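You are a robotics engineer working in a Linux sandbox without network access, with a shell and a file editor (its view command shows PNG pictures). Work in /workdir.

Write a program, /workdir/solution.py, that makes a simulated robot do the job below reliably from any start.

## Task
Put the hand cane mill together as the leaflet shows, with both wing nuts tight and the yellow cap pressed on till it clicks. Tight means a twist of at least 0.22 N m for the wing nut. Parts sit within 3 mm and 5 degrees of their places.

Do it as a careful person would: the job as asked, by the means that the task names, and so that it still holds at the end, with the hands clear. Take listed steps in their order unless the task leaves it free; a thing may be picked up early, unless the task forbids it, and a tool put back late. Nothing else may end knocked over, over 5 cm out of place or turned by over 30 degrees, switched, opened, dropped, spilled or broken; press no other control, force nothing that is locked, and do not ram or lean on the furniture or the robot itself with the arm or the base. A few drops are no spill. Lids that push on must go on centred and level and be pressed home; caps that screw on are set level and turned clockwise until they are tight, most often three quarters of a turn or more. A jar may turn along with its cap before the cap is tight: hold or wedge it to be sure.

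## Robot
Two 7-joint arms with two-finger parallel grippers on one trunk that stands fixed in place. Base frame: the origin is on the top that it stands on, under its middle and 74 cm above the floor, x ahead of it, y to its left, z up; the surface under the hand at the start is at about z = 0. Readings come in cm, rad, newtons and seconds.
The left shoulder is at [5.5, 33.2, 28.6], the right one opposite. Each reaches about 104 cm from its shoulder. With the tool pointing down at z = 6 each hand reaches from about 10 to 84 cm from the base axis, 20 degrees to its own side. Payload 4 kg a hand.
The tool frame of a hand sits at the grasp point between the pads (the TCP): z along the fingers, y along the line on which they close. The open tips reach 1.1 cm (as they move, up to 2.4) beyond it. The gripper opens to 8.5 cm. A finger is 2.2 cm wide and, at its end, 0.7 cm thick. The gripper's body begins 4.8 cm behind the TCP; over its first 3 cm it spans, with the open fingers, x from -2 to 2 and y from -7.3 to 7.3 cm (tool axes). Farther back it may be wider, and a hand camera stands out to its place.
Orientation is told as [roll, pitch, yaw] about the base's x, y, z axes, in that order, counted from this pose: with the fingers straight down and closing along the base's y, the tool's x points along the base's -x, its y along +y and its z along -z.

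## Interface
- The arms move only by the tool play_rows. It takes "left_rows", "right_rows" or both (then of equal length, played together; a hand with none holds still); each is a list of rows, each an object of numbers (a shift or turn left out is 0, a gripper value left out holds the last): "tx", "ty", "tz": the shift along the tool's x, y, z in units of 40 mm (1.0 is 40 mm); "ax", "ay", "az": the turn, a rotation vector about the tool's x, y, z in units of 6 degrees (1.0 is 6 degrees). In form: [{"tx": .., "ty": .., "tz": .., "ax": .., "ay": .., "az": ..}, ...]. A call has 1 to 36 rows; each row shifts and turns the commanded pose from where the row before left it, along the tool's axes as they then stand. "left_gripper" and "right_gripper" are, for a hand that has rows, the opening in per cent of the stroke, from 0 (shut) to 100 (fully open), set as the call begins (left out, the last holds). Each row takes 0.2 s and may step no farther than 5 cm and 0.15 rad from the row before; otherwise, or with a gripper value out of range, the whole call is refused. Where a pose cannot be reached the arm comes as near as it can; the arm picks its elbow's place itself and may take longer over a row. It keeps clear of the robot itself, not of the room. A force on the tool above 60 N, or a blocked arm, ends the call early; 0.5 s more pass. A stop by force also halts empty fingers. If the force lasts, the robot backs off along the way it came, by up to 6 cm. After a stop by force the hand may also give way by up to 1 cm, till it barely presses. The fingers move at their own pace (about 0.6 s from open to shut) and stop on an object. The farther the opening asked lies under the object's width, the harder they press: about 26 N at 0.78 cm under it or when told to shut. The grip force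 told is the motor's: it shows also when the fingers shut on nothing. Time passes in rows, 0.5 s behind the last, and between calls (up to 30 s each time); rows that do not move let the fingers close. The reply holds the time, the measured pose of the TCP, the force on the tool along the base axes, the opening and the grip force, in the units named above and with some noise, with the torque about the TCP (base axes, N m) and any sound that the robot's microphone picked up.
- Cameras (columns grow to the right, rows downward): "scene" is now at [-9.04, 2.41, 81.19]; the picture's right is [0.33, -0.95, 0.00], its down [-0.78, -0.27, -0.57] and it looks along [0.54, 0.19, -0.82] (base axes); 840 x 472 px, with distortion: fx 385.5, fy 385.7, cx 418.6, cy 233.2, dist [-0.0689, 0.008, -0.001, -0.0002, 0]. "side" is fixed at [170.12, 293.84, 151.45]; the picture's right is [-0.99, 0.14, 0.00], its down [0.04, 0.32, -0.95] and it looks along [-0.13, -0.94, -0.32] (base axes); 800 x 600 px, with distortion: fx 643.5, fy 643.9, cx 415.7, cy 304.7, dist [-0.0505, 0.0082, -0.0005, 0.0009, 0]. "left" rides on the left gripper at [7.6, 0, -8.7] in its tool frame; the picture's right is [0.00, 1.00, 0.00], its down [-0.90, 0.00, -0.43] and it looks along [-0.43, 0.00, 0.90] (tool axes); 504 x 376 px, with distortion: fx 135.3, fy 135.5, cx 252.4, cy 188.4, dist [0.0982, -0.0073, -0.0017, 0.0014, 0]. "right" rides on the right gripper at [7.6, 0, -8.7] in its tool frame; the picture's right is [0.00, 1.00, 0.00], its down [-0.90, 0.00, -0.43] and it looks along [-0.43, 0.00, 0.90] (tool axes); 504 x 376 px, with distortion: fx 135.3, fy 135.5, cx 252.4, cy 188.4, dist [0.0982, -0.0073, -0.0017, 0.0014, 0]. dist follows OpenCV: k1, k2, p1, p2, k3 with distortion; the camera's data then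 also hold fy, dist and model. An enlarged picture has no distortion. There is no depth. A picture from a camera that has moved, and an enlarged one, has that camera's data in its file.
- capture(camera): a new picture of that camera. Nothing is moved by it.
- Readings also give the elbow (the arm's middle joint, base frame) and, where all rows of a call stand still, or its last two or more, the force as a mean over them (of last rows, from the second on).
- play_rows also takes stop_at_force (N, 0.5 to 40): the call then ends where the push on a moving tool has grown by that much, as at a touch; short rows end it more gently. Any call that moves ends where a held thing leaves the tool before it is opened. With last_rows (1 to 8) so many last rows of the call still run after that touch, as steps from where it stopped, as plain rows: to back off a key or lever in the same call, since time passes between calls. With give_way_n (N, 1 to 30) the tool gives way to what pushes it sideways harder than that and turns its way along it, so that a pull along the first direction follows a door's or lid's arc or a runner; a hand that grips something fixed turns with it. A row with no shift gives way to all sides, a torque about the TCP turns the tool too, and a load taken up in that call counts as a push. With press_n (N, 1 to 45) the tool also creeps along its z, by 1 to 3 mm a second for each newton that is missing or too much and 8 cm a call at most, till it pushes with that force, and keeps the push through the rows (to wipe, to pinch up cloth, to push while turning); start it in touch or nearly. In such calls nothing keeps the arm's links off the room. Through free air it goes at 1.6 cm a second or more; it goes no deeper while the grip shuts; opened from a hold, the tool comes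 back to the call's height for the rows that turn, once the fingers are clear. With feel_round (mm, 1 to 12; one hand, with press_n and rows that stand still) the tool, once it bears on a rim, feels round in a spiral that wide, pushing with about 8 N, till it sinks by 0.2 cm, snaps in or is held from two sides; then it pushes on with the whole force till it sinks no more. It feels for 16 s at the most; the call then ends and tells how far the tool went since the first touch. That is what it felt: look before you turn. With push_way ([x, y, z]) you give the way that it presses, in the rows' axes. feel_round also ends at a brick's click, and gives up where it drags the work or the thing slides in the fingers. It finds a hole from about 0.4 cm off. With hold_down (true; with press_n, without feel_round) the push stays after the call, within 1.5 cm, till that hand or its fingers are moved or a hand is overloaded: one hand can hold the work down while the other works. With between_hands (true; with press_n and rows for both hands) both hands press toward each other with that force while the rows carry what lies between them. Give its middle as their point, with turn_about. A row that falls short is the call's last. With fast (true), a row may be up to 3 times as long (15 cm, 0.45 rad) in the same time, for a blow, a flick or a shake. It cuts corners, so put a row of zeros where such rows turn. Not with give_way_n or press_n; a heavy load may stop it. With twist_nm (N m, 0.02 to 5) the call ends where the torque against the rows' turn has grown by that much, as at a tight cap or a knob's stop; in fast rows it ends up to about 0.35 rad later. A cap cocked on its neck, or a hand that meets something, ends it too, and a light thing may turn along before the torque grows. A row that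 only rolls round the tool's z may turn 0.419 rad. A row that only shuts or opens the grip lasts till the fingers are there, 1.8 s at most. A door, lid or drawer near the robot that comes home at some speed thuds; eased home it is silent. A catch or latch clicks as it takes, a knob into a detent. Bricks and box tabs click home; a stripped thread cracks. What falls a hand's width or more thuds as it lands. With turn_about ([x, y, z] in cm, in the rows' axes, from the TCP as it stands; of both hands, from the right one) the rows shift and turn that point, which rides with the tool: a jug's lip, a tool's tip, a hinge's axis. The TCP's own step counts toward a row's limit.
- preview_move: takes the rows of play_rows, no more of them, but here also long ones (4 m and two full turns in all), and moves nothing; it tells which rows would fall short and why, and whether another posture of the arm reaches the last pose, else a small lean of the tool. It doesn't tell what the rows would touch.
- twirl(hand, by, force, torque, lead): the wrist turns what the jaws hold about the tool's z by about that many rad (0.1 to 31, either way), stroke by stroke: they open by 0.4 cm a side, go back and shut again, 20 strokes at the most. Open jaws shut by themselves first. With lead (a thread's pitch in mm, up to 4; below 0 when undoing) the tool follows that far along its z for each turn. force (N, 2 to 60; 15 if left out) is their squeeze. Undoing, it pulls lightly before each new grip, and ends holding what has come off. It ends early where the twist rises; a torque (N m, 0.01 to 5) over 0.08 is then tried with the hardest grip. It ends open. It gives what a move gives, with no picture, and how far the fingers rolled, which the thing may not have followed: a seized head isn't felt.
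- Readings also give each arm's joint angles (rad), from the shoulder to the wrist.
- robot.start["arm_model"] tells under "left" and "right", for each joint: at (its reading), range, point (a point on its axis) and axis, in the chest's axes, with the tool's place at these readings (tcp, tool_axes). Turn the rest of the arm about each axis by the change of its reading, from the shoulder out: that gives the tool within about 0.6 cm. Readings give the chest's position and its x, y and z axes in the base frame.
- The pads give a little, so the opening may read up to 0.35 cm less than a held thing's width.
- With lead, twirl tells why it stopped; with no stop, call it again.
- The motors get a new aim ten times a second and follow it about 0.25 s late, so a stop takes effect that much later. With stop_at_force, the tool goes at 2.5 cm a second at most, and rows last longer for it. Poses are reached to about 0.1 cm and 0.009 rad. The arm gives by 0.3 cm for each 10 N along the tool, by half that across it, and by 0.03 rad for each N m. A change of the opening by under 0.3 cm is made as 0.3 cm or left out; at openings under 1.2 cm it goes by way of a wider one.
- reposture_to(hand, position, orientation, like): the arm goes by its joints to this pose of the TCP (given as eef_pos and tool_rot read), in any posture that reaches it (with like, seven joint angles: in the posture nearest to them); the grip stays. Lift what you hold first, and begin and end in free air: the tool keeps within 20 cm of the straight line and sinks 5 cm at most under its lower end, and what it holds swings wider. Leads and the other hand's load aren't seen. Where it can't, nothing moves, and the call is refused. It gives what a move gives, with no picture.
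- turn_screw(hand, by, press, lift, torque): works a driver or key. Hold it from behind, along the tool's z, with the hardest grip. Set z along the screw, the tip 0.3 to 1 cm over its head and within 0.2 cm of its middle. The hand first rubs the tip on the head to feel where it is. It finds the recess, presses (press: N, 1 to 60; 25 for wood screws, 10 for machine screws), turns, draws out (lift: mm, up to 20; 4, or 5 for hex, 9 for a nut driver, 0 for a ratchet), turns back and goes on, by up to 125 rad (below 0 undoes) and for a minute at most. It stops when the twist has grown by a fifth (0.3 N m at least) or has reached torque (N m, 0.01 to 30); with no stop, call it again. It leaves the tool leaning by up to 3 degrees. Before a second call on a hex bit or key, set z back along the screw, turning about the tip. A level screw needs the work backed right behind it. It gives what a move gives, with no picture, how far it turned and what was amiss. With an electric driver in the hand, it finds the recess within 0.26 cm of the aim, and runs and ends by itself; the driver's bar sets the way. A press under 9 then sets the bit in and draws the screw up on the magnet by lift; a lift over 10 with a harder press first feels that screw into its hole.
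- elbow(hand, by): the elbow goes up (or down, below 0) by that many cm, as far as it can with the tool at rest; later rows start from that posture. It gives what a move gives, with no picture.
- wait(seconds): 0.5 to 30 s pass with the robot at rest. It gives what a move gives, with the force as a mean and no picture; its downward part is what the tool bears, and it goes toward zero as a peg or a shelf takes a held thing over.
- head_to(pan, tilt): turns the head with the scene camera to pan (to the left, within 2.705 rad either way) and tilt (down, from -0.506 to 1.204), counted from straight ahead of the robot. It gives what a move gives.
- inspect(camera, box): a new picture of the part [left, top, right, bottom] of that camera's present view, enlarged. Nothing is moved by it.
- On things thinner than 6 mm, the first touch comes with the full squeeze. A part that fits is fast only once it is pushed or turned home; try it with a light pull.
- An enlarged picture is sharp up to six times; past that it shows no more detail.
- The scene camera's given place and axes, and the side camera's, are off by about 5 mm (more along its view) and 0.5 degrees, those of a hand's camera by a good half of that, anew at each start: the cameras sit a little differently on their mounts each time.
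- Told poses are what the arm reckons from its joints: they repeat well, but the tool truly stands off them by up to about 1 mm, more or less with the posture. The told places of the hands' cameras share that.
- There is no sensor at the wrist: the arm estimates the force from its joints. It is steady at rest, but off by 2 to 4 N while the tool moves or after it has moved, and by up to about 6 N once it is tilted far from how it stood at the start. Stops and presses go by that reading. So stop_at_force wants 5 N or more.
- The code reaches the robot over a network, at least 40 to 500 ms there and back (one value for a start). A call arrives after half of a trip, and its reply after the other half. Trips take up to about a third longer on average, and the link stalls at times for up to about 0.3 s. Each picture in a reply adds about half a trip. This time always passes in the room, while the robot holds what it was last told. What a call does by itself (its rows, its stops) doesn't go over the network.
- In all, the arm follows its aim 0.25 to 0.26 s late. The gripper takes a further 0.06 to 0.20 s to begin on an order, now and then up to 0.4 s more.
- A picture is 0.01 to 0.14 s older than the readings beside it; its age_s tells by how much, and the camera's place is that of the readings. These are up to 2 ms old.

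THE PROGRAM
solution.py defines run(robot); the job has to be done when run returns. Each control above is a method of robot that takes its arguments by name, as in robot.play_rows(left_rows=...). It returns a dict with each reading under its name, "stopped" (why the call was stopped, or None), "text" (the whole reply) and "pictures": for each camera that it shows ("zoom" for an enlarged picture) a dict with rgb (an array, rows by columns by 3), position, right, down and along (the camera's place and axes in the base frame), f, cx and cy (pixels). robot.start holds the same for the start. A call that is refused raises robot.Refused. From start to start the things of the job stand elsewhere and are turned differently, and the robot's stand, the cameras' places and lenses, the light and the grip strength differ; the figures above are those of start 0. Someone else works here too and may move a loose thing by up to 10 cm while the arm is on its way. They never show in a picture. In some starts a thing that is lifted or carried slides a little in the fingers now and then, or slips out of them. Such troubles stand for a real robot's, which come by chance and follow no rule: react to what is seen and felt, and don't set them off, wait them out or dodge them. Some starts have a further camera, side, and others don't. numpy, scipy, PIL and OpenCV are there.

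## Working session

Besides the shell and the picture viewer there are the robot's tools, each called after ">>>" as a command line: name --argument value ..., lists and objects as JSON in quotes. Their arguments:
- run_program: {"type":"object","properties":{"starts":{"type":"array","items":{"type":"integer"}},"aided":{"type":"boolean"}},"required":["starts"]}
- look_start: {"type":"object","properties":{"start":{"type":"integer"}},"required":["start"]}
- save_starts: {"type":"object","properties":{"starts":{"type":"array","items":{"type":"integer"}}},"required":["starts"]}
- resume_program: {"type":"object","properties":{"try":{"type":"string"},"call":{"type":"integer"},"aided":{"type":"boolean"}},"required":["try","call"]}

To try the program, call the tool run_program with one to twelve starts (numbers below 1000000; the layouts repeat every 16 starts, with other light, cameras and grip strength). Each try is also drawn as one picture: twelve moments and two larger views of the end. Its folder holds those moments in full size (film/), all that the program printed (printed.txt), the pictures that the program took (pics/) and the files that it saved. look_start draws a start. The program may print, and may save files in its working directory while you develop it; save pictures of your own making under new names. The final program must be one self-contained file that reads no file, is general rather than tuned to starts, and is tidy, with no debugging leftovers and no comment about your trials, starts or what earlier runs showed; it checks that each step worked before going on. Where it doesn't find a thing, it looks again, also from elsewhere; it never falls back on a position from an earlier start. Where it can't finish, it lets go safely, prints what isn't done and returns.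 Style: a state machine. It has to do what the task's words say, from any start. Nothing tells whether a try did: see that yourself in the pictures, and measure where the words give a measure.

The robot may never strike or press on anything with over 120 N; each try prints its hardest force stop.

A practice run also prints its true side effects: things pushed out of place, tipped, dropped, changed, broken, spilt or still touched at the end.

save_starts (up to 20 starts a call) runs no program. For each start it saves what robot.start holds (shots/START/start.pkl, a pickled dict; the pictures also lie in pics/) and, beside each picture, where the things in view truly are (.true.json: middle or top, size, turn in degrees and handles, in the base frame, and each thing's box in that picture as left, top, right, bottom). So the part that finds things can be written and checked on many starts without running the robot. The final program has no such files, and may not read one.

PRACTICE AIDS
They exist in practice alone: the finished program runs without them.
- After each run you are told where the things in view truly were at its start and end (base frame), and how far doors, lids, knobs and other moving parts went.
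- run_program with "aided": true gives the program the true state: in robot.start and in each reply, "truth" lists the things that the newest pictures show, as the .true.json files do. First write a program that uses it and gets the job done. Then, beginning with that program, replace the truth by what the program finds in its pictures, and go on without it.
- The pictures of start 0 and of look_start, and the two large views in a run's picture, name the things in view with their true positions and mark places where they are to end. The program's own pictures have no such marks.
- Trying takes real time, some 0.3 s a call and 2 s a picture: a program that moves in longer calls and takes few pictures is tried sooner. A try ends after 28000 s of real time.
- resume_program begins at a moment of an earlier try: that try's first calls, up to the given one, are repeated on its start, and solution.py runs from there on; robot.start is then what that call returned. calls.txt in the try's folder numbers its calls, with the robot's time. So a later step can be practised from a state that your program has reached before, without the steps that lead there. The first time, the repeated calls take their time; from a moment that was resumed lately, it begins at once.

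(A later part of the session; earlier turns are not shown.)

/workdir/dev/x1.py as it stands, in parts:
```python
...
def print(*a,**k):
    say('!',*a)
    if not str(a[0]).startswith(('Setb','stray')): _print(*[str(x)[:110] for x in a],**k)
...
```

>>> run_program --starts '[88,89,90,91,92,93,94,95,96,97]'

```text
start 88: the program ran to its end; ended at 1941 s after 721 calls; force stops 0; side effects: none; picture: runs/058_start88/film.png
truly, at the start (base frame, cm): flanged bush middle [44.2, 8.4, 1.3], turned 131.0 degrees; flanged bush middle [57.0, 6.7, 1.3], turned -16.0 degrees; flanged bush middle [44.0, -18.4, 1.3], turned -79.0 degrees; flanged bush middle [19.7, 21.2, 1.3], turned -118.0 degrees; flanged bush middle [57.4, -26.0, 1.3], turned -153.0 degrees; flanged bush middle [34.1, -30.0, 1.3], turned 95.0 degrees; short-shaft roller middle [30.5, 13.1, 2.6], turned 6.0 degrees; gear middle [45.9, 59.8, 1.2], turned 82.0 degrees; long-shaft roller middle [28.1, 26.0, 9.4], turned -109.0 degrees; gear middle [15.6, 34.4, 1.2], turned -93.0 degrees; short-shaft roller middle [50.7, -7.9, 7.7], turned 138.0 degrees; gear middle [37.0, 62.0, 1.2], turned 42.0 degrees; bearing plate middle [54.4, 25.0, 0.7], turned 92.0 degrees; crank middle [60.7, 70.3, 3.9], turned -104.0 degrees; cane guide middle [34.9, 53.9, 4.5], turned 98.0 degrees; wing nut middle [57.1, 43.3, 0.7], turned -28.0 degrees
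truly, at the end (base frame, cm): flanged bush middle [40.0, 30.6, 15.6], turned -64.0 degrees; flanged bush middle [40.0, 25.1, 4.6], turned 16.0 degrees; flanged bush middle [40.0, 19.5, 4.6], turned 152.0 degrees; flanged bush middle [40.0, 30.6, 4.6], turned -172.0 degrees; flanged bush middle [40.0, 25.1, 15.6], turned 144.0 degrees; short-shaft roller middle [40.0, 30.6, 11.5], turned -120.0 degrees; gear middle [40.0, 19.5, 18.0], turned -66.0 degrees; long-shaft roller middle [40.0, 25.1, 13.2], turned -25.0 degrees; gear middle [40.0, 30.6, 18.0], turned 6.0 degrees; short-shaft roller middle [40.0, 19.5, 11.5], turned -119.0 degrees; gear middle [39.9, 25.1, 18.0], turned 163.0 degrees; bearing plate middle [40.1, 25.1, 14.9], turned -90.0 degrees; crank middle [39.4, 30.7, 22.9], turned 95.0 degrees; cane guide middle [44.5, 22.3, 7.7], turned 90.0 degrees; wing nut middle [40.0, 37.5, 16.8], turned 98.0 degrees; wing nut middle [40.0, 12.5, 16.9], turned 69.0 degrees
Setback: the left arm was stopped in row 13 (left hand): the held thing left the tool; the commanded pose is now the measured one
Setback: the wing nut is not in the fingers
Setback: the left arm was stopped in row 18 (left hand): the held thing left the tool; the commanded pose is now the measured one
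Setback: the gear lies another way
The mill is put together.

start 89: the program ran to its end; ended at 1375 s after 611 calls; force stops 0; side effects: none; picture: runs/058_start89/film.png
truly, at the start (base frame, cm): flanged bush middle [62.5, 34.2, 1.3], turned -30.0 degrees; flanged bush middle [49.8, -14.3, 1.3], turned 102.0 degrees; flanged bush middle [21.2, 20.1, 1.3], turned -139.0 degrees; flanged bush middle [61.6, 17.8, 1.3], turned 126.0 degrees; flanged bush middle [54.0, -8.5, 1.3], turned -154.0 degrees; flanged bush middle [18.4, -21.6, 1.3], turned -158.0 degrees; short-shaft roller middle [50.1, 3.8, 2.6], turned 93.0 degrees; gear middle [29.1, 24.9, 1.2], turned 165.0 degrees; long-shaft roller middle [24.3, 8.6, 9.4], turned 34.0 degrees; gear middle [59.2, 44.2, 1.2], turned -12.0 degrees; short-shaft roller middle [42.6, -3.7, 7.7], turned -89.0 degrees; gear middle [29.8, 74.6, 1.2], turned -78.0 degrees; bearing plate middle [53.3, 21.5, 0.7], turned -84.0 degrees; crank middle [28.6, 47.6, 3.9], turned -71.0 degrees; cane guide middle [41.6, 56.3, 4.5], turned 60.0 degrees; wing nut middle [43.4, 75.9, 0.7], turned 99.0 degrees
truly, at the end (base frame, cm): flanged bush middle [40.0, 19.5, 4.6], turned -75.0 degrees; flanged bush middle [40.0, 19.5, 15.6], turned -157.0 degrees; flanged bush middle [40.0, 30.5, 4.6], turned 142.0 degrees; flanged bush middle [40.1, 24.9, 4.6], turned -110.0 degrees; flanged bush middle [40.1, 24.9, 15.6], turned -109.0 degrees; short-shaft roller middle [40.0, 30.5, 11.5], turned -180.0 degrees; gear middle [40.0, 30.5, 18.0], turned -6.0 degrees; long-shaft roller middle [40.1, 24.8, 13.2], turned 152.0 degrees; gear middle [40.1, 24.9, 18.0], turned 41.0 degrees; short-shaft roller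 middle [40.0, 19.5, 11.5], turned 0.0 degrees; gear middle [40.1, 19.5, 18.0], turned -114.0 degrees; bearing plate middle [40.0, 25.0, 14.9], turned -90.0 degrees; crank middle [39.9, 30.5, 22.9], turned 92.0 degrees; cane guide middle [44.6, 22.2, 7.7], turned 90.0 degrees; wing nut middle [40.0, 37.5, 16.8], turned -86.0 degrees; wing nut middle [40.0, 12.5, 16.8], turned 62.0 degrees
The mill is put together.

start 90: the program ran to its end; ended at 1567 s after 612 calls; force stops 0; side effects: none; picture: runs/058_start90/film.png
truly, at the start (base frame, cm): flanged bush middle [53.6, -13.0, 1.3], turned 103.0 degrees; flanged bush middle [54.2, 23.8, 1.3], turned 172.0 degrees; flanged bush middle [47.5, -23.7, 1.3], turned 90.0 degrees; flanged bush middle [33.9, -26.7, 1.3], turned 131.0 degrees; flanged bush middle [58.5, -3.9, 1.3], turned -67.0 degrees; flanged bush middle [60.9, -16.2, 1.3], turned 54.0 degrees; short-shaft roller middle [46.1, -8.9, 7.7], turned -5.0 degrees; gear middle [48.3, 62.6, 1.2], turned -24.0 degrees; long-shaft roller middle [51.0, 1.8, 9.4], turned -8.0 degrees; gear middle [47.8, 44.2, 1.2], turned 76.0 degrees; short-shaft roller middle [50.7, 11.5, 7.7], turned 47.0 degrees; gear middle [57.9, 40.8, 1.2], turned 49.0 degrees; bearing plate middle [22.1, 23.7, 0.7], turned -119.0 degrees; crank middle [31.6, 47.2, 3.9], turned -177.0 degrees; cane guide middle [61.1, 66.7, 4.5], turned -104.0 degrees; wing nut middle [43.3, 51.3, 0.7], turned 9.0 degrees
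truly, at the end (base frame, cm): flanged bush middle [40.0, 24.9, 15.6], turned -2.0 degrees; flanged bush middle [40.1, 19.5, 15.6], turned 112.0 degrees; flanged bush middle [40.1, 19.5, 4.6], turned -23.0 degrees; flanged bush middle [40.1, 30.5, 15.6], turned -138.0 degrees; flanged bush middle [40.0, 24.9, 4.6], turned -50.0 degrees; flanged bush middle [40.0, 30.5, 4.6], turned -96.0 degrees; short-shaft roller middle [40.1, 19.4, 11.5], turned 75.0 degrees; gear middle [40.1, 19.4, 18.0], turned -54.0 degrees; long-shaft roller middle [40.0, 24.9, 13.2], turned 91.0 degrees; gear middle [40.1, 30.5, 18.0], turned 54.0 degrees; short-shaft roller middle [40.1, 30.5, 11.5], turned 120.0 degrees; gear middle [39.9, 24.9, 18.0], turned -80.0 degrees; bearing plate middle [40.0, 25.0, 14.9], turned 90.0 degrees; crank middle [39.8, 30.6, 22.9], turned 91.0 degrees; cane guide middle [44.5, 22.3, 7.7], turned 90.0 degrees; wing nut middle [40.0, 12.5, 16.8], turned -114.0 degrees
The mill is put together.

start 91: the program ran to its end; ended at 1815 s after 820 calls; force stops 0; side effects: none; picture: runs/058_start91/film.png
truly, at the start (base frame, cm): flanged bush middle [40.8, -15.5, 1.3], turned -111.0 degrees; flanged bush middle [30.8, 32.7, 1.3], turned -104.0 degrees; flanged bush middle [36.4, -7.6, 1.3], turned 23.0 degrees; flanged bush middle [37.3, -21.1, 1.3], turned 5.0 degrees; flanged bush middle [40.1, 7.6, 1.3], turned -146.0 degrees; flanged bush middle [26.7, 7.7, 1.3], turned -75.0 degrees; short-shaft roller middle [25.2, -18.5, 2.6], turned 75.0 degrees; gear middle [37.0, 49.1, 1.2], turned 165.0 degrees; long-shaft roller middle [31.7, -7.9, 2.6], turned -126.0 degrees; gear middle [20.0, 63.7, 1.2], turned 154.0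 degrees; short-shaft roller middle [6.7, 18.5, 7.7], turned -147.0 degrees; gear middle [24.5, 79.5, 1.2], turned 175.0 degrees; bearing plate middle [36.5, 25.0, 0.7], turned 90.0 degrees; crank middle [20.6, 46.6, 3.9], turned -68.0 degrees; cane guide middle [9.8, 65.7, 4.5], turned 159.0 degrees; wing nut middle [28.4, 45.9, 0.7], turned -78.0 degrees
truly, at the end (base frame, cm): flanged bush middle [20.0, 19.4, 4.6], turned -16.0 degrees; flanged bush middle [20.0, 30.5, 4.6], turned -106.0 degrees; flanged bush middle [20.1, 24.8, 15.6], turned -68.0 degrees; flanged bush middle [20.0, 30.5, 15.6], turned 113.0 degrees; flanged bush middle [20.0, 19.4, 15.6], turned -45.0 degrees; short-shaft roller middle [20.0, 30.5, 11.5], turned -104.0 degrees; gear middle [20.0, 30.5, 18.0], turned -102.0 degrees; long-shaft roller middle [20.1, 24.8, 13.2], turned 154.0 degrees; gear middle [20.0, 19.4, 18.0], turned 6.0 degrees; short-shaft roller middle [20.0, 19.4, 11.5], turned -106.0 degrees; gear middle [20.1, 24.9, 18.0], turned 100.0 degrees; bearing plate middle [20.0, 24.9, 14.9], turned 90.0 degrees; crank middle [19.8, 30.5, 22.9], turned 94.0 degrees; cane guide middle [24.5, 22.2, 7.7], turned 90.0 degrees; wing nut middle [20.0, 37.5, 16.8], turned -89.0 degrees; wing nut middle [20.0, 12.5, 16.8], turned 71.0 degrees
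Setback: the left arm was stopped in row 10 (left hand): the held thing left the tool; the commanded pose is now the measured one
Setback: the cane guide is not where it was
Setback: the left arm was stopped in row 15 (left hand): the held thing left the tool; the commanded pose is now the measured one
Setback: the wing nut lies another way
Setback: the wing nut has turned in the fingers
Setback: the wing nut has turned in the fingers
Setback: the wing nut has turned in the fingers
The mill is put together.

start 92: the program ran to its end; ended at 1667 s after 713 calls; force stops 0; side effects: none; picture: runs/058_start92/film.png
truly, at the start (base frame, cm): flanged bush middle [29.4, 20.6, 1.3], turned -41.0 degrees; flanged bush middle [20.0, 11.6, 1.3], turned -86.0 degrees; flanged bush middle [54.7, -13.3, 1.3], turned -122.0 degrees; flanged bush middle [59.0, 7.0, 1.3], turned -105.0 degrees; flanged bush middle [49.2, -4.0, 1.3], turned 31.0 degrees; flanged bush middle [33.4, -27.9, 1.3], turned 58.0 degrees; short-shaft roller middle [26.7, 12.9, 2.6], turned 176.0 degrees; gear middle [29.8, 31.2, 1.2], turned -32.0 degrees; long-shaft roller middle [47.5, 4.2, 9.4], turned 77.0 degrees; gear middle [33.3, 47.8, 1.2], turned 96.0 degrees; short-shaft roller middle [41.5, -9.2, 7.7], turned 120.0 degrees; gear middle [26.7, 67.0, 1.2], turned -91.0 degrees; bearing plate middle [57.2, 27.5, 0.7], turned 85.0 degrees; crank middle [55.5, 68.4, 3.9], turned -68.0 degrees; cane guide middle [41.5, 47.8, 4.5], turned -69.0 degrees; wing nut middle [41.9, 79.2, 0.7], turned 179.0 degrees
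truly, at the end (base frame, cm): flanged bush middle [39.9, 30.5, 15.6], turned 7.0 degrees; flanged bush middle [40.0, 19.4, 15.6], turned -130.0 degrees; flanged bush middle [40.0, 19.4, 4.6], turned 74.0 degrees; flanged bush middle [40.0, 25.0, 4.6], turned -124.0 degrees; flanged bush middle [39.9, 25.0, 15.6], turned 75.0 degrees; flanged bush middle [39.9, 30.5, 4.6], turned -23.0 degrees; short-shaft roller middle [39.9, 30.5, 11.5], turned -146.0 degrees; gear middle [39.9, 30.5, 18.0], turned -78.0 degrees; long-shaft roller middle [39.9, 25.1, 13.2], turned -145.0 degrees; gear middle [39.9, 25.1, 18.0], turned -19.0 degrees; short-shaft roller middle [40.0, 19.4, 11.5], turned -106.0 degrees; gear middle [40.0, 19.4, 18.0], turned -174.0 degrees; bearing plate middle [39.9, 25.0, 14.9], turned -90.0 degrees; crank middle [39.4, 30.8, 22.9], turned 95.0 degrees; cane guide middle [44.5, 22.2, 7.7], turned -90.0 degrees; wing nut middle [40.0, 37.5, 16.8], turned -91.0 degrees
Setback: the right arm was stopped in row 8 (right hand): the held thing left the tool; the commanded pose is now the measured one
Setback: the right arm was stopped in row 34 (right hand): the held thing left the tool; the commanded pose is now the measured one
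Setback: the gear lies another way
The mill is put together.

start 93: the program ran to its end; ended at 1502 s after 615 calls; force stops 0; side effects: none; picture: runs/058_start93/film.png
truly, at the start (base frame, cm): flanged bush middle [54.8, 11.6, 1.3], turned 86.0 degrees; flanged bush middle [16.4, 5.5, 1.3], turned -89.0 degrees; flanged bush middle [27.1, 13.8, 1.3], turned 49.0 degrees; flanged bush middle [46.3, -13.3, 1.3], turned -74.0 degrees; flanged bush middle [54.6, -1.9, 1.3], turned -173.0 degrees; flanged bush middle [55.2, -16.4, 1.3], turned 154.0 degrees; short-shaft roller middle [23.5, -33.1, 7.7], turned -30.0 degrees; gear middle [46.8, 66.5, 1.2], turned -164.0 degrees; long-shaft roller middle [51.3, -30.3, 9.4], turned 179.0 degrees; gear middle [18.6, 16.6, 1.2], turned -31.0 degrees; short-shaft roller middle [38.9, -5.4, 2.6], turned -86.0 degrees; gear middle [54.3, 53.7, 1.2], turned 139.0 degrees; bearing plate middle [46.9, 15.0, 0.7], turned 89.0 degrees; crank middle [34.4, 46.4, 3.9], turned -174.0 degrees; cane guide middle [34.8, 61.2, 4.5], turned -53.0 degrees; wing nut middle [34.6, 54.1, 0.7], turned -132.0 degrees
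truly, at the end (base frame, cm): flanged bush middle [35.0, 20.0, 15.6], turned -91.0 degrees; flanged bush middle [34.9, 25.5, 15.6], turned -13.0 degrees; flanged bush middle [35.0, 19.9, 4.6], turned 172.0 degrees; flanged bush middle [35.0, 14.6, 15.6], turned 24.0 degrees; flanged bush middle [34.9, 25.5, 4.6], turned 13.0 degrees; flanged bush middle [35.0, 14.5, 4.6], turned 24.0 degrees; short-shaft roller middle [35.0, 14.5, 11.5], turned -105.0 degrees; gear middle [35.0, 14.5, 18.0], turned 6.0 degrees; long-shaft roller middle [35.0, 19.9, 13.2], turned -87.0 degrees; gear middle [34.9, 25.5, 18.0], turned 102.0 degrees; short-shaft roller middle [34.9, 25.5, 11.5], turned -9.0 degrees; gear middle [35.0, 19.9, 18.0], turned 42.0 degrees; bearing plate middle [34.9, 20.0, 14.9], turned 90.0 degrees; crank middle [34.7, 25.6, 22.9], turned 93.0 degrees; cane guide middle [39.5, 17.3, 7.7], turned 90.0 degrees; wing nut middle [35.0, 7.5, 16.8], turned 63.0 degrees
The mill is put together.

start 94: the program ran to its end; ended at 1611 s after 651 calls; force stops 0; side effects: none; picture: runs/058_start94/film.png
truly, at the start (base frame, cm): flanged bush middle [44.1, -10.8, 1.3], turned -37.0 degrees; flanged bush middle [20.7, -23.4, 1.3], turned 9.0 degrees; flanged bush middle [8.4, 17.5, 1.3], turned 164.0 degrees; flanged bush middle [41.4, 31.6, 1.3], turned -88.0 degrees; flanged bush middle [34.5, -2.7, 1.3], turned 61.0 degrees; flanged bush middle [18.8, 16.3, 1.3], turned -159.0 degrees; short-shaft roller middle [48.1, -2.7, 7.7], turned 19.0 degrees; gear middle [18.9, 26.9, 1.2], turned -131.0 degrees; long-shaft roller middle [36.4, -11.2, 9.4], turned 49.0 degrees; gear middle [39.3, 53.0, 1.2], turned 178.0 degrees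; short-shaft roller middle [36.3, -25.3, 7.7], turned -43.0 degrees; gear middle [25.7, 58.9, 1.2], turned 77.0 degrees; bearing plate middle [50.3, 21.2, 0.7], turned 87.0 degrees; crank middle [42.6, 72.0, 3.9], turned -165.0 degrees; cane guide middle [41.5, 40.2, 4.5], turned -7.0 degrees; wing nut middle [44.9, 53.9, 0.7], turned -79.0 degrees
truly, at the end (base frame, cm): flanged bush middle [30.0, 25.1, 15.6], turned 158.0 degrees; flanged bush middle [30.0, 25.1, 4.6], turned -32.0 degrees; flanged bush middle [30.0, 30.6, 15.6], turned -113.0 degrees; flanged bush middle [30.0, 19.5, 15.6], turned -98.0 degrees; flanged bush middle [30.0, 19.5, 4.6], turned -44.0 degrees; flanged bush middle [30.0, 30.5, 4.6], turned 142.0 degrees; short-shaft roller middle [30.0, 19.5, 11.5], turned 14.0 degrees; gear middle [30.0, 30.6, 18.0], turned 18.0 degrees; long-shaft roller middle [30.0, 25.1, 13.2], turned 96.0 degrees; gear middle [30.0, 19.5, 18.0], turned 6.0 degrees; short-shaft roller middle [30.0, 30.6, 11.5], turned -33.0 degrees; gear middle [30.0, 25.1, 18.0], turned 101.0 degrees; bearing plate middle [30.0, 25.1, 14.9], turned 90.0 degrees; crank middle [29.4, 30.7, 22.9], turned 96.0 degrees; cane guide middle [34.6, 22.3, 7.7], turned -90.0 degrees; wing nut middle [30.0, 37.5, 16.8], turned 96.0 degrees
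Setback: the left arm was stopped in row 8 (left hand): the held thing left the tool; the commanded pose is now the measured one
The mill is put together.

start 95: the program ran to its end; ended at 1611 s after 632 calls; force stops 0; side effects: none; picture: runs/058_start95/film.png
truly, at the start (base frame, cm): flanged bush middle [48.2, -14.5, 1.3], turned 11.0 degrees; flanged bush middle [21.1, 18.5, 1.3], turned -120.0 degrees; flanged bush middle [51.7, -2.4, 1.3], turned -50.0 degrees; flanged bush middle [39.7, -23.3, 1.3], turned 46.0 degrees; flanged bush middle [37.1, 6.6, 1.3], turned -61.0 degrees; flanged bush middle [41.8, 15.0, 1.3], turned -85.0 degrees; short-shaft roller middle [40.3, -10.8, 7.7], turned 62.0 degrees; gear middle [43.5, 55.7, 1.2], turned -152.0 degrees; long-shaft roller middle [12.0, -23.4, 9.4], turned 66.0 degrees; gear middle [18.0, 35.2, 1.2], turned -135.0 degrees; short-shaft roller middle [12.2, 23.8, 7.7], turned -105.0 degrees; gear middle [17.7, 52.6, 1.2], turned 129.0 degrees; bearing plate middle [48.8, 26.7, 0.7], turned 91.0 degrees; crank middle [22.3, 68.1, 3.9], turned 105.0 degrees; cane guide middle [43.1, 72.2, 4.5], turned -156.0 degrees; wing nut middle [33.8, 66.8, 0.7], turned 43.0 degrees
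truly, at the end (base frame, cm): flanged bush middle [30.0, 30.6, 4.6], turned 23.0 degrees; flanged bush middle [30.0, 30.5, 15.6], turned 1.0 degrees; flanged bush middle [30.0, 19.6, 4.6], turned 10.0 degrees; flanged bush middle [30.0, 19.6, 15.6], turned -7.0 degrees; flanged bush middle [30.0, 25.0, 4.6], turned -136.0 degrees; short-shaft roller middle [30.0, 19.6, 11.5], turned 74.0 degrees; gear middle [29.9, 19.6, 18.0], turned 6.0 degrees; long-shaft roller middle [30.0, 25.1, 13.2], turned 97.0 degrees; gear middle [30.0, 25.1, 18.0], turned -80.0 degrees; short-shaft roller middle [30.0, 30.6, 11.5], turned 30.0 degrees; gear middle [30.0, 30.6, 18.0], turned 150.0 degrees; bearing plate middle [30.0, 25.1, 14.9], turned 90.0 degrees; crank middle [29.3, 30.8, 22.9], turned 97.0 degrees; cane guide middle [34.4, 22.2, 7.7], turned 90.0 degrees; wing nut middle [30.0, 12.5, 16.9], turned 70.0 degrees; wing nut middle [30.0, 37.5, 16.8], turned 96.0 degrees
The mill is put together.

start 96: the program ran to its end; ended at 1730 s after 668 calls; force stops 0; side effects: none; picture: runs/058_start96/film.png
truly, at the start (base frame, cm): flanged bush middle [50.0, 9.6, 1.3], turned 90.0 degrees; flanged bush middle [52.0, 2.1, 1.3], turned -7.0 degrees; flanged bush middle [61.3, -17.1, 1.3], turned 77.0 degrees; flanged bush middle [59.4, 11.9, 1.3], turned 27.0 degrees; flanged bush middle [56.0, -8.6, 1.3], turned 155.0 degrees; flanged bush middle [54.8, -12.9, 1.3], turned -75.0 degrees; short-shaft roller middle [28.8, 17.4, 7.7], turned -63.0 degrees; gear middle [59.6, 39.8, 1.2], turned 71.0 degrees; long-shaft roller middle [20.5, 19.5, 9.4], turned 99.0 degrees; gear middle [29.5, 37.2, 1.2], turned 6.0 degrees; short-shaft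 roller middle [43.8, -14.6, 2.6], turned -98.0 degrees; gear middle [35.5, 59.5, 1.2], turned 158.0 degrees; bearing plate middle [51.4, 31.7, 0.7], turned 94.0 degrees; crank middle [53.2, 69.4, 3.9], turned 132.0 degrees; cane guide middle [50.1, 60.0, 4.5], turned 171.0 degrees; wing nut middle [41.2, 44.0, 0.7], turned -136.0 degrees
truly, at the end (base frame, cm): flanged bush middle [40.0, 30.6, 15.6], turned 149.0 degrees; flanged bush middle [40.0, 25.1, 4.6], turned 30.0 degrees; flanged bush middle [39.9, 30.6, 4.6], turned -67.0 degrees; flanged bush middle [40.1, 19.4, 4.6], turned 71.0 degrees; flanged bush middle [39.9, 25.1, 15.6], turned 23.0 degrees; flanged bush middle [40.1, 19.4, 15.6], turned 22.0 degrees; short-shaft roller middle [40.1, 19.4, 11.5], turned 63.0 degrees; gear middle [39.8, 25.1, 18.0], turned -21.0 degrees; long-shaft roller middle [39.9, 25.1, 13.2], turned 158.0 degrees; gear middle [40.0, 30.6, 18.0], turned -6.0 degrees; short-shaft roller middle [39.9, 30.6, 11.5], turned -1.0 degrees; gear middle [40.1, 19.4, 18.0], turned -6.0 degrees; bearing plate middle [40.0, 25.1, 14.9], turned -90.0 degrees; crank middle [39.0, 30.8, 22.9], turned 98.0 degrees; cane guide middle [44.5, 22.3, 7.7], turned 90.0 degrees; wing nut middle [40.0, 37.5, 16.8], turned -117.0 degrees
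Setback: the wing nut lies another way
Setback: the wing nut is not in the fingers
Setback: the crank lies another way
The mill is put together.

start 97: the program ran to its end; ended at 1559 s after 655 calls; force stops 0; side effects: none; picture: runs/058_start97/film.png
truly, at the start (base frame, cm): flanged bush middle [23.2, -32.0, 1.3], turned -171.0 degrees; flanged bush middle [33.4, -20.5, 1.3], turned 101.0 degrees; flanged bush middle [29.2, -5.2, 1.3], turned -36.0 degrees; flanged bush middle [13.3, -23.3, 1.3], turned 6.0 degrees; flanged bush middle [15.9, 5.4, 1.3], turned 118.0 degrees; flanged bush middle [23.4, -27.9, 1.3], turned -86.0 degrees; short-shaft roller middle [17.0, 18.7, 7.7], turned 111.0 degrees; gear middle [54.7, 4.4, 1.2], turned -128.0 degrees; long-shaft roller middle [44.9, -6.2, 9.4], turned -173.0 degrees; gear middle [70.0, 17.2, 1.2], turned 131.0 degrees; short-shaft roller middle [25.9, -18.1, 2.6], turned -126.0 degrees; gear middle [57.2, 49.9, 1.2], turned 84.0 degrees; bearing plate middle [40.1, 24.7, 0.7], turned -139.0 degrees; crank middle [64.1, 43.6, 3.9], turned -112.0 degrees; cane guide middle [54.9, 37.6, 4.5], turned 140.0 degrees; wing nut middle [87.6, 33.4, 0.7], turned 39.0 degrees
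truly, at the end (base frame, cm): flanged bush middle [35.1, 6.8, 4.6], turned 146.0 degrees; flanged bush middle [38.8, 10.7, 15.6], turned 113.0 degrees; flanged bush middle [42.8, 14.5, 4.6], turned -8.0 degrees; flanged bush middle [35.1, 6.7, 15.6], turned -116.0 degrees; flanged bush middle [38.8, 10.6, 4.6], turned 105.0 degrees; flanged bush middle [42.8, 14.5, 15.6], turned 127.0 degrees; short-shaft roller middle [35.1, 6.8, 11.5], turned 18.0 degrees; gear middle [38.9, 10.7, 18.0], turned 112.0 degrees; long-shaft roller middle [38.8, 10.7, 13.2], turned -73.0 degrees; gear middle [42.7, 14.6, 18.0], turned 69.0 degrees; short-shaft roller middle [42.7, 14.6, 11.5], turned 18.0 degrees; gear middle [35.1, 6.8, 18.0], turned 9.0 degrees; bearing plate middle [38.9, 10.6, 14.9], turned -135.0 degrees; crank middle [42.8, 14.9, 22.8], turned 47.0 degrees; cane guide middle [40.1, 5.5, 7.7], turned -135.0 degrees; wing nut middle [47.7, 19.5, 16.9], turned 85.0 degrees
Setback: the bush is not where it was
The mill is put together.
```

```bash
cd /workdir && cp solution.py dev/final_058.py && cmp solution.py runs/058_start97/solution.py && ls runs/058_start88/film | tr '\n' ' ' && python3 - <<'E'
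import glob,cv2,numpy as np,os
tiles=[]
for s in range(88,98):
    f=sorted(glob.glob(f'runs/058_start{s}/pics/*_zoom.png'))[-1]
    im=cv2.resize(cv2.imread(f),(252,188)); cv2.putText(im,str(s),(4,16),0,0.55,(0,255,255),2); tiles.append(im)
cv2.imwrite('/tmp/caps.png',np.vstack([np.hstack(tiles[:5]),np.hstack(tiles[5:])]))
print(cv2.imread('runs/058_start88/film.png').shape)
E
```

```text
00_0s.png 01_42s.png 02_115s.png 03_195s.png 04_311s.png 05_433s.png 06_674s.png 07_892s.png 08_1108s.png 09_1370s.png 10_1605s.png 11_1941s.png (1000, 1280, 3)
```

View /tmp/caps.png

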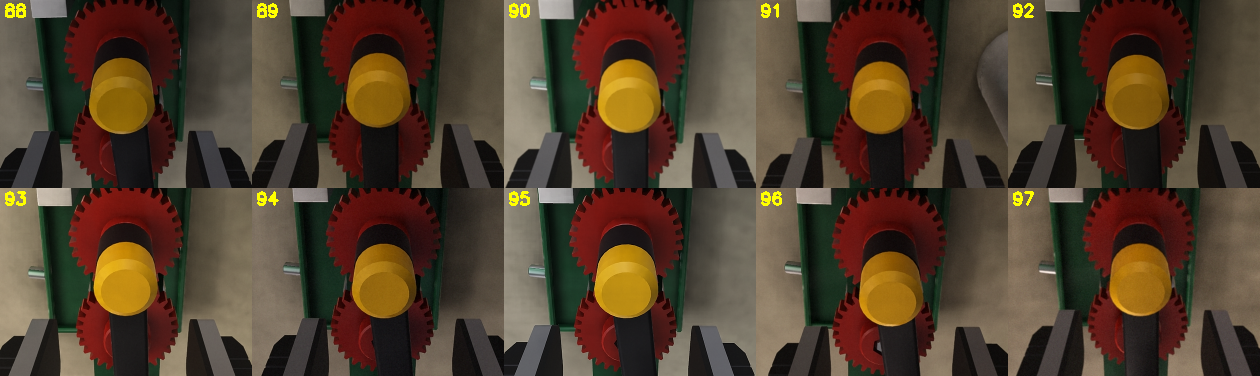

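View /workdir/runs/058_start97/film.png

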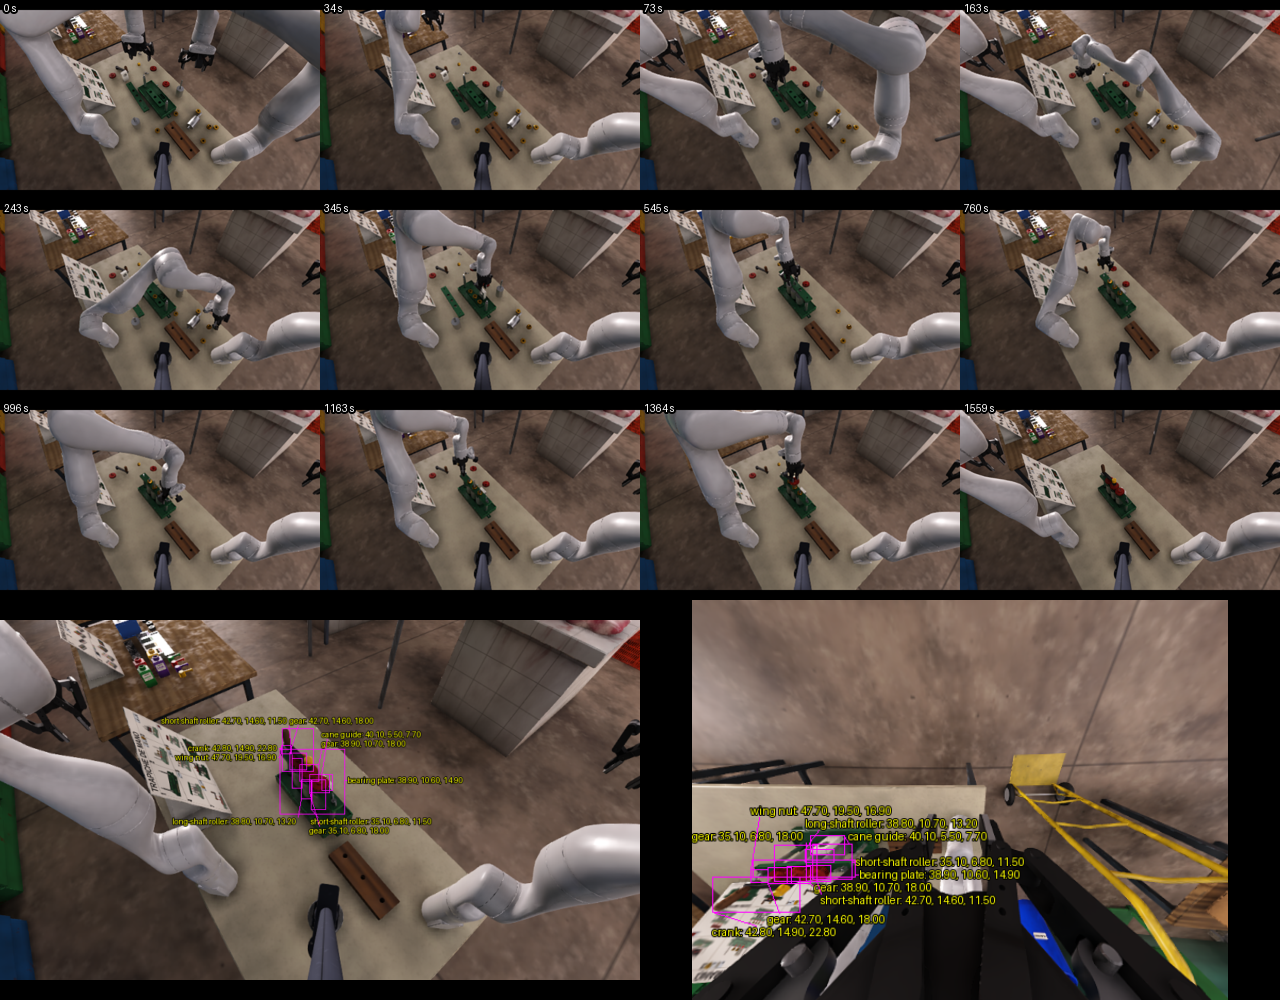

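>>> run_program --starts '[82,83,84,85,86,87]'

```text
start 82: the program ran to its end; ended at 2090 s after 722 calls; force stops 0; side effects: none; picture: runs/059_start82/film.png
truly, at the start (base frame, cm): flanged bush middle [43.4, 4.9, 1.3], turned -1.0 degrees; flanged bush middle [59.6, -23.6, 1.3], turned 90.0 degrees; flanged bush middle [47.0, -13.2, 1.3], turned -23.0 degrees; flanged bush middle [31.0, 23.9, 1.3], turned 165.0 degrees; flanged bush middle [49.9, 6.8, 1.3], turned -32.0 degrees; flanged bush middle [36.5, -25.5, 1.3], turned 127.0 degrees; short-shaft roller middle [20.2, 5.2, 7.7], turned 170.0 degrees; gear middle [32.9, 46.6, 1.2], turned 70.0 degrees; long-shaft roller middle [51.7, -21.8, 9.4], turned -81.0 degrees; gear middle [42.2, 49.8, 1.2], turned -49.0 degrees; short-shaft roller middle [54.9, -12.8, 7.7], turned 96.0 degrees; gear middle [56.5, 32.4, 1.2], turned -57.0 degrees; bearing plate middle [57.1, 9.1, 0.7], turned -94.0 degrees; crank middle [56.1, 61.8, 3.9], turned 30.0 degrees; cane guide middle [22.1, 25.1, 4.5], turned 47.0 degrees; wing nut middle [50.0, 53.2, 0.7], turned 113.0 degrees
truly, at the end (base frame, cm): flanged bush middle [40.0, 19.4, 15.6], turned -49.0 degrees; flanged bush middle [39.9, 30.4, 4.6], turned 28.0 degrees; flanged bush middle [39.9, 24.9, 15.6], turned -6.0 degrees; flanged bush middle [39.8, 30.3, 15.6], turned -109.0 degrees; flanged bush middle [40.0, 24.9, 4.6], turned -36.0 degrees; flanged bush middle [40.1, 19.4, 4.6], turned 113.0 degrees; short-shaft roller middle [39.9, 30.4, 11.5], turned -118.0 degrees; gear middle [32.9, 46.6, 1.2], turned 70.0 degrees; long-shaft roller middle [40.0, 24.9, 13.2], turned -86.0 degrees; gear middle [42.2, 49.8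, 1.2], turned -49.0 degrees; short-shaft roller middle [40.1, 19.4, 11.5], turned 138.0 degrees; gear middle [56.5, 32.4, 1.2], turned -57.0 degrees; bearing plate middle [39.9, 24.9, 14.9], turned 90.0 degrees; crank middle [56.1, 61.8, 3.9], turned 30.0 degrees; cane guide middle [44.5, 22.3, 7.7], turned -90.0 degrees; wing nut middle [50.6, -5.2, 1.3], turned 1.0 degrees
Setback: the wing nut has turned in the fingers
Setback: the left arm did not get there
Setback: the left arm did not get there
Setback: the left arm did not get there
Setback: the left arm did not get there
Setback: the left arm did not get there
Setback: the left arm did not get there
Setback: the left arm did not get there
Setback: the left arm did not get there
Setback: the left arm did not get there
Setback: the left arm did not get there
Setback: the left arm did not get there
Setback: the left arm did not get there
Setback: the left arm did not get there
Setback: the left arm did not get there
Setback: the left arm did not get there
Setback: the left arm did not get there
Setback: the left arm did not get there
Setback: the left arm did not get there
Setback: the left arm did not get there
Setback: the left arm did not get there
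Setback: the left arm did not get there
Setback: the left arm did not get there
Setback: the left arm did not get there
Setback: the left arm did not get there
Setback: the left arm did not get there
Setback: the left arm did not get there
Setback: the left arm did not get there
Setback: the left arm did not get there
Setback: the left arm did not get there
Setback: the left arm did not get there
Not fitted: wing nut, gear, gear, gear, crank, cap

start 83: the program ran to its end; ended at 1553 s after 633 calls; force stops 0; side effects: none; picture: runs/059_start83/film.png
truly, at the start (base frame, cm): flanged bush middle [48.0, 12.2, 1.3], turned -68.0 degrees; flanged bush middle [41.2, 7.6, 1.3], turned 126.0 degrees; flanged bush middle [46.1, -23.0, 1.3], turned -33.0 degrees; flanged bush middle [16.3, 1.9, 1.3], turned -48.0 degrees; flanged bush middle [50.1, -15.8, 1.3], turned -103.0 degrees; flanged bush middle [15.5, -26.1, 1.3], turned -96.0 degrees; short-shaft roller middle [35.8, -9.9, 7.7], turned -76.0 degrees; gear middle [41.4, 54.7, 1.2], turned -180.0 degrees; long-shaft roller middle [16.2, 18.1, 9.4], turned 100.0 degrees; gear middle [32.8, 65.2, 1.2], turned -100.0 degrees; short-shaft roller middle [46.8, -6.9, 7.7], turned -102.0 degrees; gear middle [16.1, 27.6, 1.2], turned -172.0 degrees; bearing plate middle [42.6, 35.2, 0.7], turned 88.0 degrees; crank middle [18.9, 40.0, 3.9], turned -67.0 degrees; cane guide middle [30.8, 57.7, 4.5], turned -1.0 degrees; wing nut middle [21.7, 71.1, 0.7], turned 38.0 degrees
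truly, at the end (base frame, cm): flanged bush middle [30.0, 19.4, 4.6], turned -20.0 degrees; flanged bush middle [30.0, 24.9, 4.6], turned 119.0 degrees; flanged bush middle [30.0, 30.5, 4.6], turned -82.0 degrees; flanged bush middle [30.0, 19.4, 15.6], turned -81.0 degrees; flanged bush middle [29.9, 25.0, 15.6], turned 113.0 degrees; flanged bush middle [30.0, 30.4, 15.6], turned -81.0 degrees; short-shaft roller middle [30.0, 30.4, 11.5], turned -31.0 degrees; gear middle [30.0, 19.4, 18.0], turned 126.0 degrees; long-shaft roller middle [29.9, 25.0, 13.2], turned 153.0 degrees; gear middle [29.9, 25.0, 18.0], turned -82.0 degrees; short-shaft roller middle [30.0, 19.4, 11.5], turned -45.0 degrees; gear middle [30.0, 30.4, 18.0], turned -30.0 degrees; bearing plate middle [29.9, 25.0, 14.9], turned -90.0 degrees; crank middle [29.5, 30.7, 22.8], turned 94.0 degrees; cane guide middle [34.5, 22.2, 7.7], turned -89.0 degrees; wing nut middle [30.0, 12.5, 16.8], turned 63.0 degrees
Setback: the cap lies another way
The mill is put together.

start 84: the program ran to its end; ended at 1650 s after 724 calls; force stops 0; side effects: none; picture: runs/059_start84/film.png
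truly, at the start (base frame, cm): flanged bush middle [60.8, -3.6, 1.3], turned 84.0 degrees; flanged bush middle [31.2, 11.9, 1.3], turned 48.0 degrees; flanged bush middle [46.4, -20.6, 1.3], turned 160.0 degrees; flanged bush middle [47.3, -7.0, 1.3], turned -171.0 degrees; flanged bush middle [53.6, -4.0, 1.3], turned -99.0 degrees; flanged bush middle [58.6, -11.1, 1.3], turned -158.0 degrees; short-shaft roller middle [37.4, -23.2, 2.6], turned 72.0 degrees; gear middle [24.9, 39.1, 1.2], turned -91.0 degrees; long-shaft roller middle [38.2, 7.3, 9.4], turned 168.0 degrees; gear middle [42.3, 67.4, 1.2], turned 88.0 degrees; short-shaft roller middle [53.8, 4.6, 7.7], turned -151.0 degrees; gear middle [29.4, 53.5, 1.2], turned 156.0 degrees; bearing plate middle [57.7, 30.3, 0.7], turned 88.0 degrees; crank middle [26.4, 69.6, 3.9], turned 53.0 degrees; cane guide middle [51.1, 64.9, 4.5], turned 104.0 degrees; wing nut middle [41.0, 56.0, 0.7], turned -173.0 degrees
truly, at the end (base frame, cm): flanged bush middle [40.0, 25.1, 4.6], turned 116.0 degrees; flanged bush middle [40.0, 30.5, 15.6], turned -126.0 degrees; flanged bush middle [39.9, 25.0, 15.5], turned -5.0 degrees; flanged bush middle [40.0, 30.5, 4.6], turned -90.0 degrees; flanged bush middle [40.0, 19.5, 15.6], turned -129.0 degrees; short-shaft roller middle [40.0, 30.5, 11.5], turned -121.0 degrees; gear middle [40.0, 30.5, 18.0], turned -66.0 degrees; long-shaft roller middle [39.9, 25.0, 13.2], turned -144.0 degrees; gear middle [39.9, 25.0, 18.0], turned -79.0 degrees; short-shaft roller middle [40.0, 19.5, 11.5], turned -58.0 degrees; gear middle [40.0, 19.5, 18.0], turned 6.0 degrees; bearing plate middle [40.0, 25.0, 14.9], turned 90.0 degrees; crank middle [39.3, 30.7, 22.9], turned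 96.0 degrees; cane guide middle [44.5, 22.3, 7.7], turned -90.0 degrees; wing nut middle [40.0, 12.5, 16.8], turned 62.0 degrees; wing nut middle [40.0, 37.5, 16.8], turned -88.0 degrees
Setback: the wing nut has turned in the fingers
Setback: the left arm was stopped in row 19 (left hand): the held thing left the tool; the commanded pose is now the measured one
Setback: the right arm was stopped in row 4 (right hand): the held thing left the tool; the commanded pose is now the measured one
Setback: the short roller does not lift freely
Setback: the right arm was stopped in row 3 (right hand): the held thing left the tool; the commanded pose is now the measured one
Setback: the plate lies another way
Setback: the plate does not lift freely
Setback: the plate is not where it was
The mill is put together.

start 85: the program ran to its end; ended at 1625 s after 675 calls; force stops 0; side effects: none; picture: runs/059_start85/film.png
truly, at the start (base frame, cm): flanged bush middle [61.4, -5.0, 1.3], turned 93.0 degrees; flanged bush middle [31.0, 21.1, 1.3], turned -146.0 degrees; flanged bush middle [62.8, 28.7, 1.3], turned -120.0 degrees; flanged bush middle [48.5, 5.2, 1.3], turned -77.0 degrees; flanged bush middle [50.4, 22.5, 1.3], turned 51.0 degrees; flanged bush middle [57.7, 5.4, 1.3], turned -141.0 degrees; short-shaft roller middle [45.5, -29.6, 2.6], turned 7.0 degrees; gear middle [43.7, 45.3, 1.2], turned 43.0 degrees; long-shaft roller middle [25.2, 7.4, 9.4], turned 86.0 degrees; gear middle [31.8, 34.8, 1.2], turned -89.0 degrees; short-shaft roller middle [54.5, -10.1, 7.7], turned -21.0 degrees; gear middle [53.9, 74.1, 1.2], turned -67.0 degrees; bearing plate middle [56.5, 25.0, 0.7], turned 90.0 degrees; crank middle [36.8, 65.0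, 3.9], turned 111.0 degrees; cane guide middle [47.2, 56.0, 4.5], turned -154.0 degrees; wing nut middle [32.9, 76.9, 0.7], turned -106.0 degrees
truly, at the end (base frame, cm): flanged bush middle [40.0, 19.5, 4.6], turned 78.0 degrees; flanged bush middle [40.0, 30.6, 15.6], turned -85.0 degrees; flanged bush middle [40.0, 30.5, 4.6], turned -46.0 degrees; flanged bush middle [40.0, 25.0, 15.6], turned 134.0 degrees; flanged bush middle [40.0, 19.5, 15.6], turned 22.0 degrees; flanged bush middle [40.0, 25.0, 4.6], turned -109.0 degrees; short-shaft roller middle [40.0, 30.5, 11.5], turned -180.0 degrees; gear middle [40.0, 19.6, 18.0], turned -114.0 degrees; long-shaft roller middle [40.0, 25.0, 13.2], turned -150.0 degrees; gear middle [40.0, 30.5, 18.0], turned 54.0 degrees; short-shaft roller middle [40.0, 19.6, 11.5], turned 14.0 degrees; gear middle [40.0, 25.0, 18.0], turned -94.0 degrees; bearing plate middle [40.0, 25.1, 14.9], turned -90.0 degrees; crank middle [40.0, 30.7, 22.9], turned 90.0 degrees; cane guide middle [44.5, 22.2, 7.7], turned -91.0 degrees; wing nut middle [40.0, 37.5, 16.8], turned -87.0 degrees
The mill is put together.

start 86: the program ran to its end; ended at 1503 s after 574 calls; force stops 0; side effects: none; picture: runs/059_start86/film.png
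truly, at the start (base frame, cm): flanged bush middle [26.7, 2.0, 1.3], turned -22.0 degrees; flanged bush middle [10.1, 14.0, 1.3], turned -170.0 degrees; flanged bush middle [31.7, -7.2, 1.3], turned -145.0 degrees; flanged bush middle [31.5, -15.6, 1.3], turned 44.0 degrees; flanged bush middle [40.1, -4.6, 1.3], turned -161.0 degrees; flanged bush middle [25.2, -11.1, 1.3], turned -140.0 degrees; short-shaft roller middle [5.9, -19.9, 7.7], turned -90.0 degrees; gear middle [27.6, 44.9, 1.2], turned -73.0 degrees; long-shaft roller middle [34.4, 3.3, 9.4], turned -119.0 degrees; gear middle [41.1, 52.2, 1.2], turned -157.0 degrees; short-shaft roller middle [22.1, -26.2, 7.7], turned -106.0 degrees; gear middle [16.0, 48.9, 1.2], turned -100.0 degrees; bearing plate middle [33.8, 23.0, 0.7], turned 91.0 degrees; crank middle [9.7, 57.2, 3.9], turned 180.0 degrees; cane guide middle [17.1, 75.9, 4.5], turned 58.0 degrees; wing nut middle [30.6, 79.4, 0.7], turned 5.0 degrees
truly, at the end (base frame, cm): flanged bush middle [20.0, 30.5, 15.6], turned -7.0 degrees; flanged bush middle [20.1, 19.4, 15.6], turned 66.0 degrees; flanged bush middle [20.0, 30.6, 4.6], turned 156.0 degrees; short-shaft roller middle [20.0, 30.6, 11.5], turned -105.0 degrees; gear middle [20.1, 19.4, 18.0], turned -174.0 degrees; long-shaft roller middle [20.1, 25.0, 13.2], turned 155.0 degrees; gear middle [20.1, 25.0, 18.0], turned 103.0 degrees; short-shaft roller middle [20.1, 19.4, 11.5], turned -165.0 degrees; gear middle [20.0, 30.5, 18.0], turned -161.0 degrees; bearing plate middle [20.0, 25.0, 14.9], turned 90.0 degrees; crank middle [19.6, 30.7, 22.9], turned 95.0 degrees; cane guide middle [24.5, 22.3, 7.7], turned -90.0 degrees; wing nut middle [20.0, 12.5, 16.8], turned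 66.0 degrees; wing nut middle [20.0, 37.5, 16.9], turned 98.0 degrees; shaft cap middle [20.1, 25.0, 22.6], turned 0.0 degrees
The mill is put together.

start 87: the program ran to its end; ended at 2063 s after 775 calls; force stops 0; side effects: none; picture: runs/059_start87/film.png
truly, at the start (base frame, cm): flanged bush middle [39.8, 5.1, 1.3], turned 81.0 degrees; flanged bush middle [39.1, -2.1, 1.3], turned -174.0 degrees; flanged bush middle [50.9, -10.4, 1.3], turned -167.0 degrees; flanged bush middle [18.2, 11.8, 1.3], turned -176.0 degrees; flanged bush middle [45.4, 14.0, 1.3], turned -89.0 degrees; flanged bush middle [8.2, 8.7, 1.3], turned -26.0 degrees; short-shaft roller middle [47.9, 5.2, 7.7], turned -144.0 degrees; gear middle [20.6, 26.4, 1.2], turned -95.0 degrees; long-shaft roller middle [41.1, -8.8, 9.4], turned 83.0 degrees; gear middle [40.2, 55.9, 1.2], turned 179.0 degrees; short-shaft roller middle [35.4, -20.3, 7.7], turned -88.0 degrees; gear middle [26.9, 43.9, 1.2], turned -58.0 degrees; bearing plate middle [45.8, 34.8, 0.7], turned 68.0 degrees; crank middle [44.8, 72.9, 3.9], turned 72.0 degrees; cane guide middle [29.3, 69.1, 4.5], turned -78.0 degrees; wing nut middle [33.5, 79.3, 0.7], turned 24.0 degrees
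truly, at the end (base frame, cm): flanged bush middle [30.1, 24.9, 15.6], turned 110.0 degrees; flanged bush middle [30.1, 30.5, 4.6], turned 17.0 degrees; flanged bush middle [30.1, 24.9, 4.6], turned -160.0 degrees; flanged bush middle [30.1, 19.5, 15.6], turned -130.0 degrees; flanged bush middle [30.1, 19.5, 4.6], turned 156.0 degrees; flanged bush middle [30.1, 30.5, 15.6], turned 48.0 degrees; short-shaft roller middle [30.0, 19.5, 11.5], turned -45.0 degrees; gear middle [30.1, 24.9, 18.0], turned -21.0 degrees; long-shaft roller middle [30.1, 24.9, 13.2], turned 150.0 degrees; gear middle [30.0, 19.5, 18.0], turned 6.0 degrees; short-shaft roller middle [30.1, 30.5, 11.5], turned -22.0 degrees; gear middle [30.1, 30.5, 18.0], turned -90.0 degrees; bearing plate middle [30.0, 25.0, 14.9], turned -90.0 degrees; crank middle [30.1, 30.5, 22.9], turned 90.0 degrees; cane guide middle [34.5, 22.3, 7.7], turned 90.0 degrees; wing nut middle [30.0, 12.5, 16.8], turned -113.0 degrees
Setback: the short roller is not in the fingers
Setback: the short roller is not in the fingers
Setback: the wing nut is not in the fingers
Setback: the right arm was stopped in row 9 (right hand): the held thing left the tool; the commanded pose is now the measured one
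Setback: the left arm was stopped in row 4 (left hand): the held thing left the tool; the commanded pose is now the measured one
Setback: the wing nut is not where it was
Setback: the wing nut does not lift freely
Setback: the wing nut is not where it was
The mill is put together.
```

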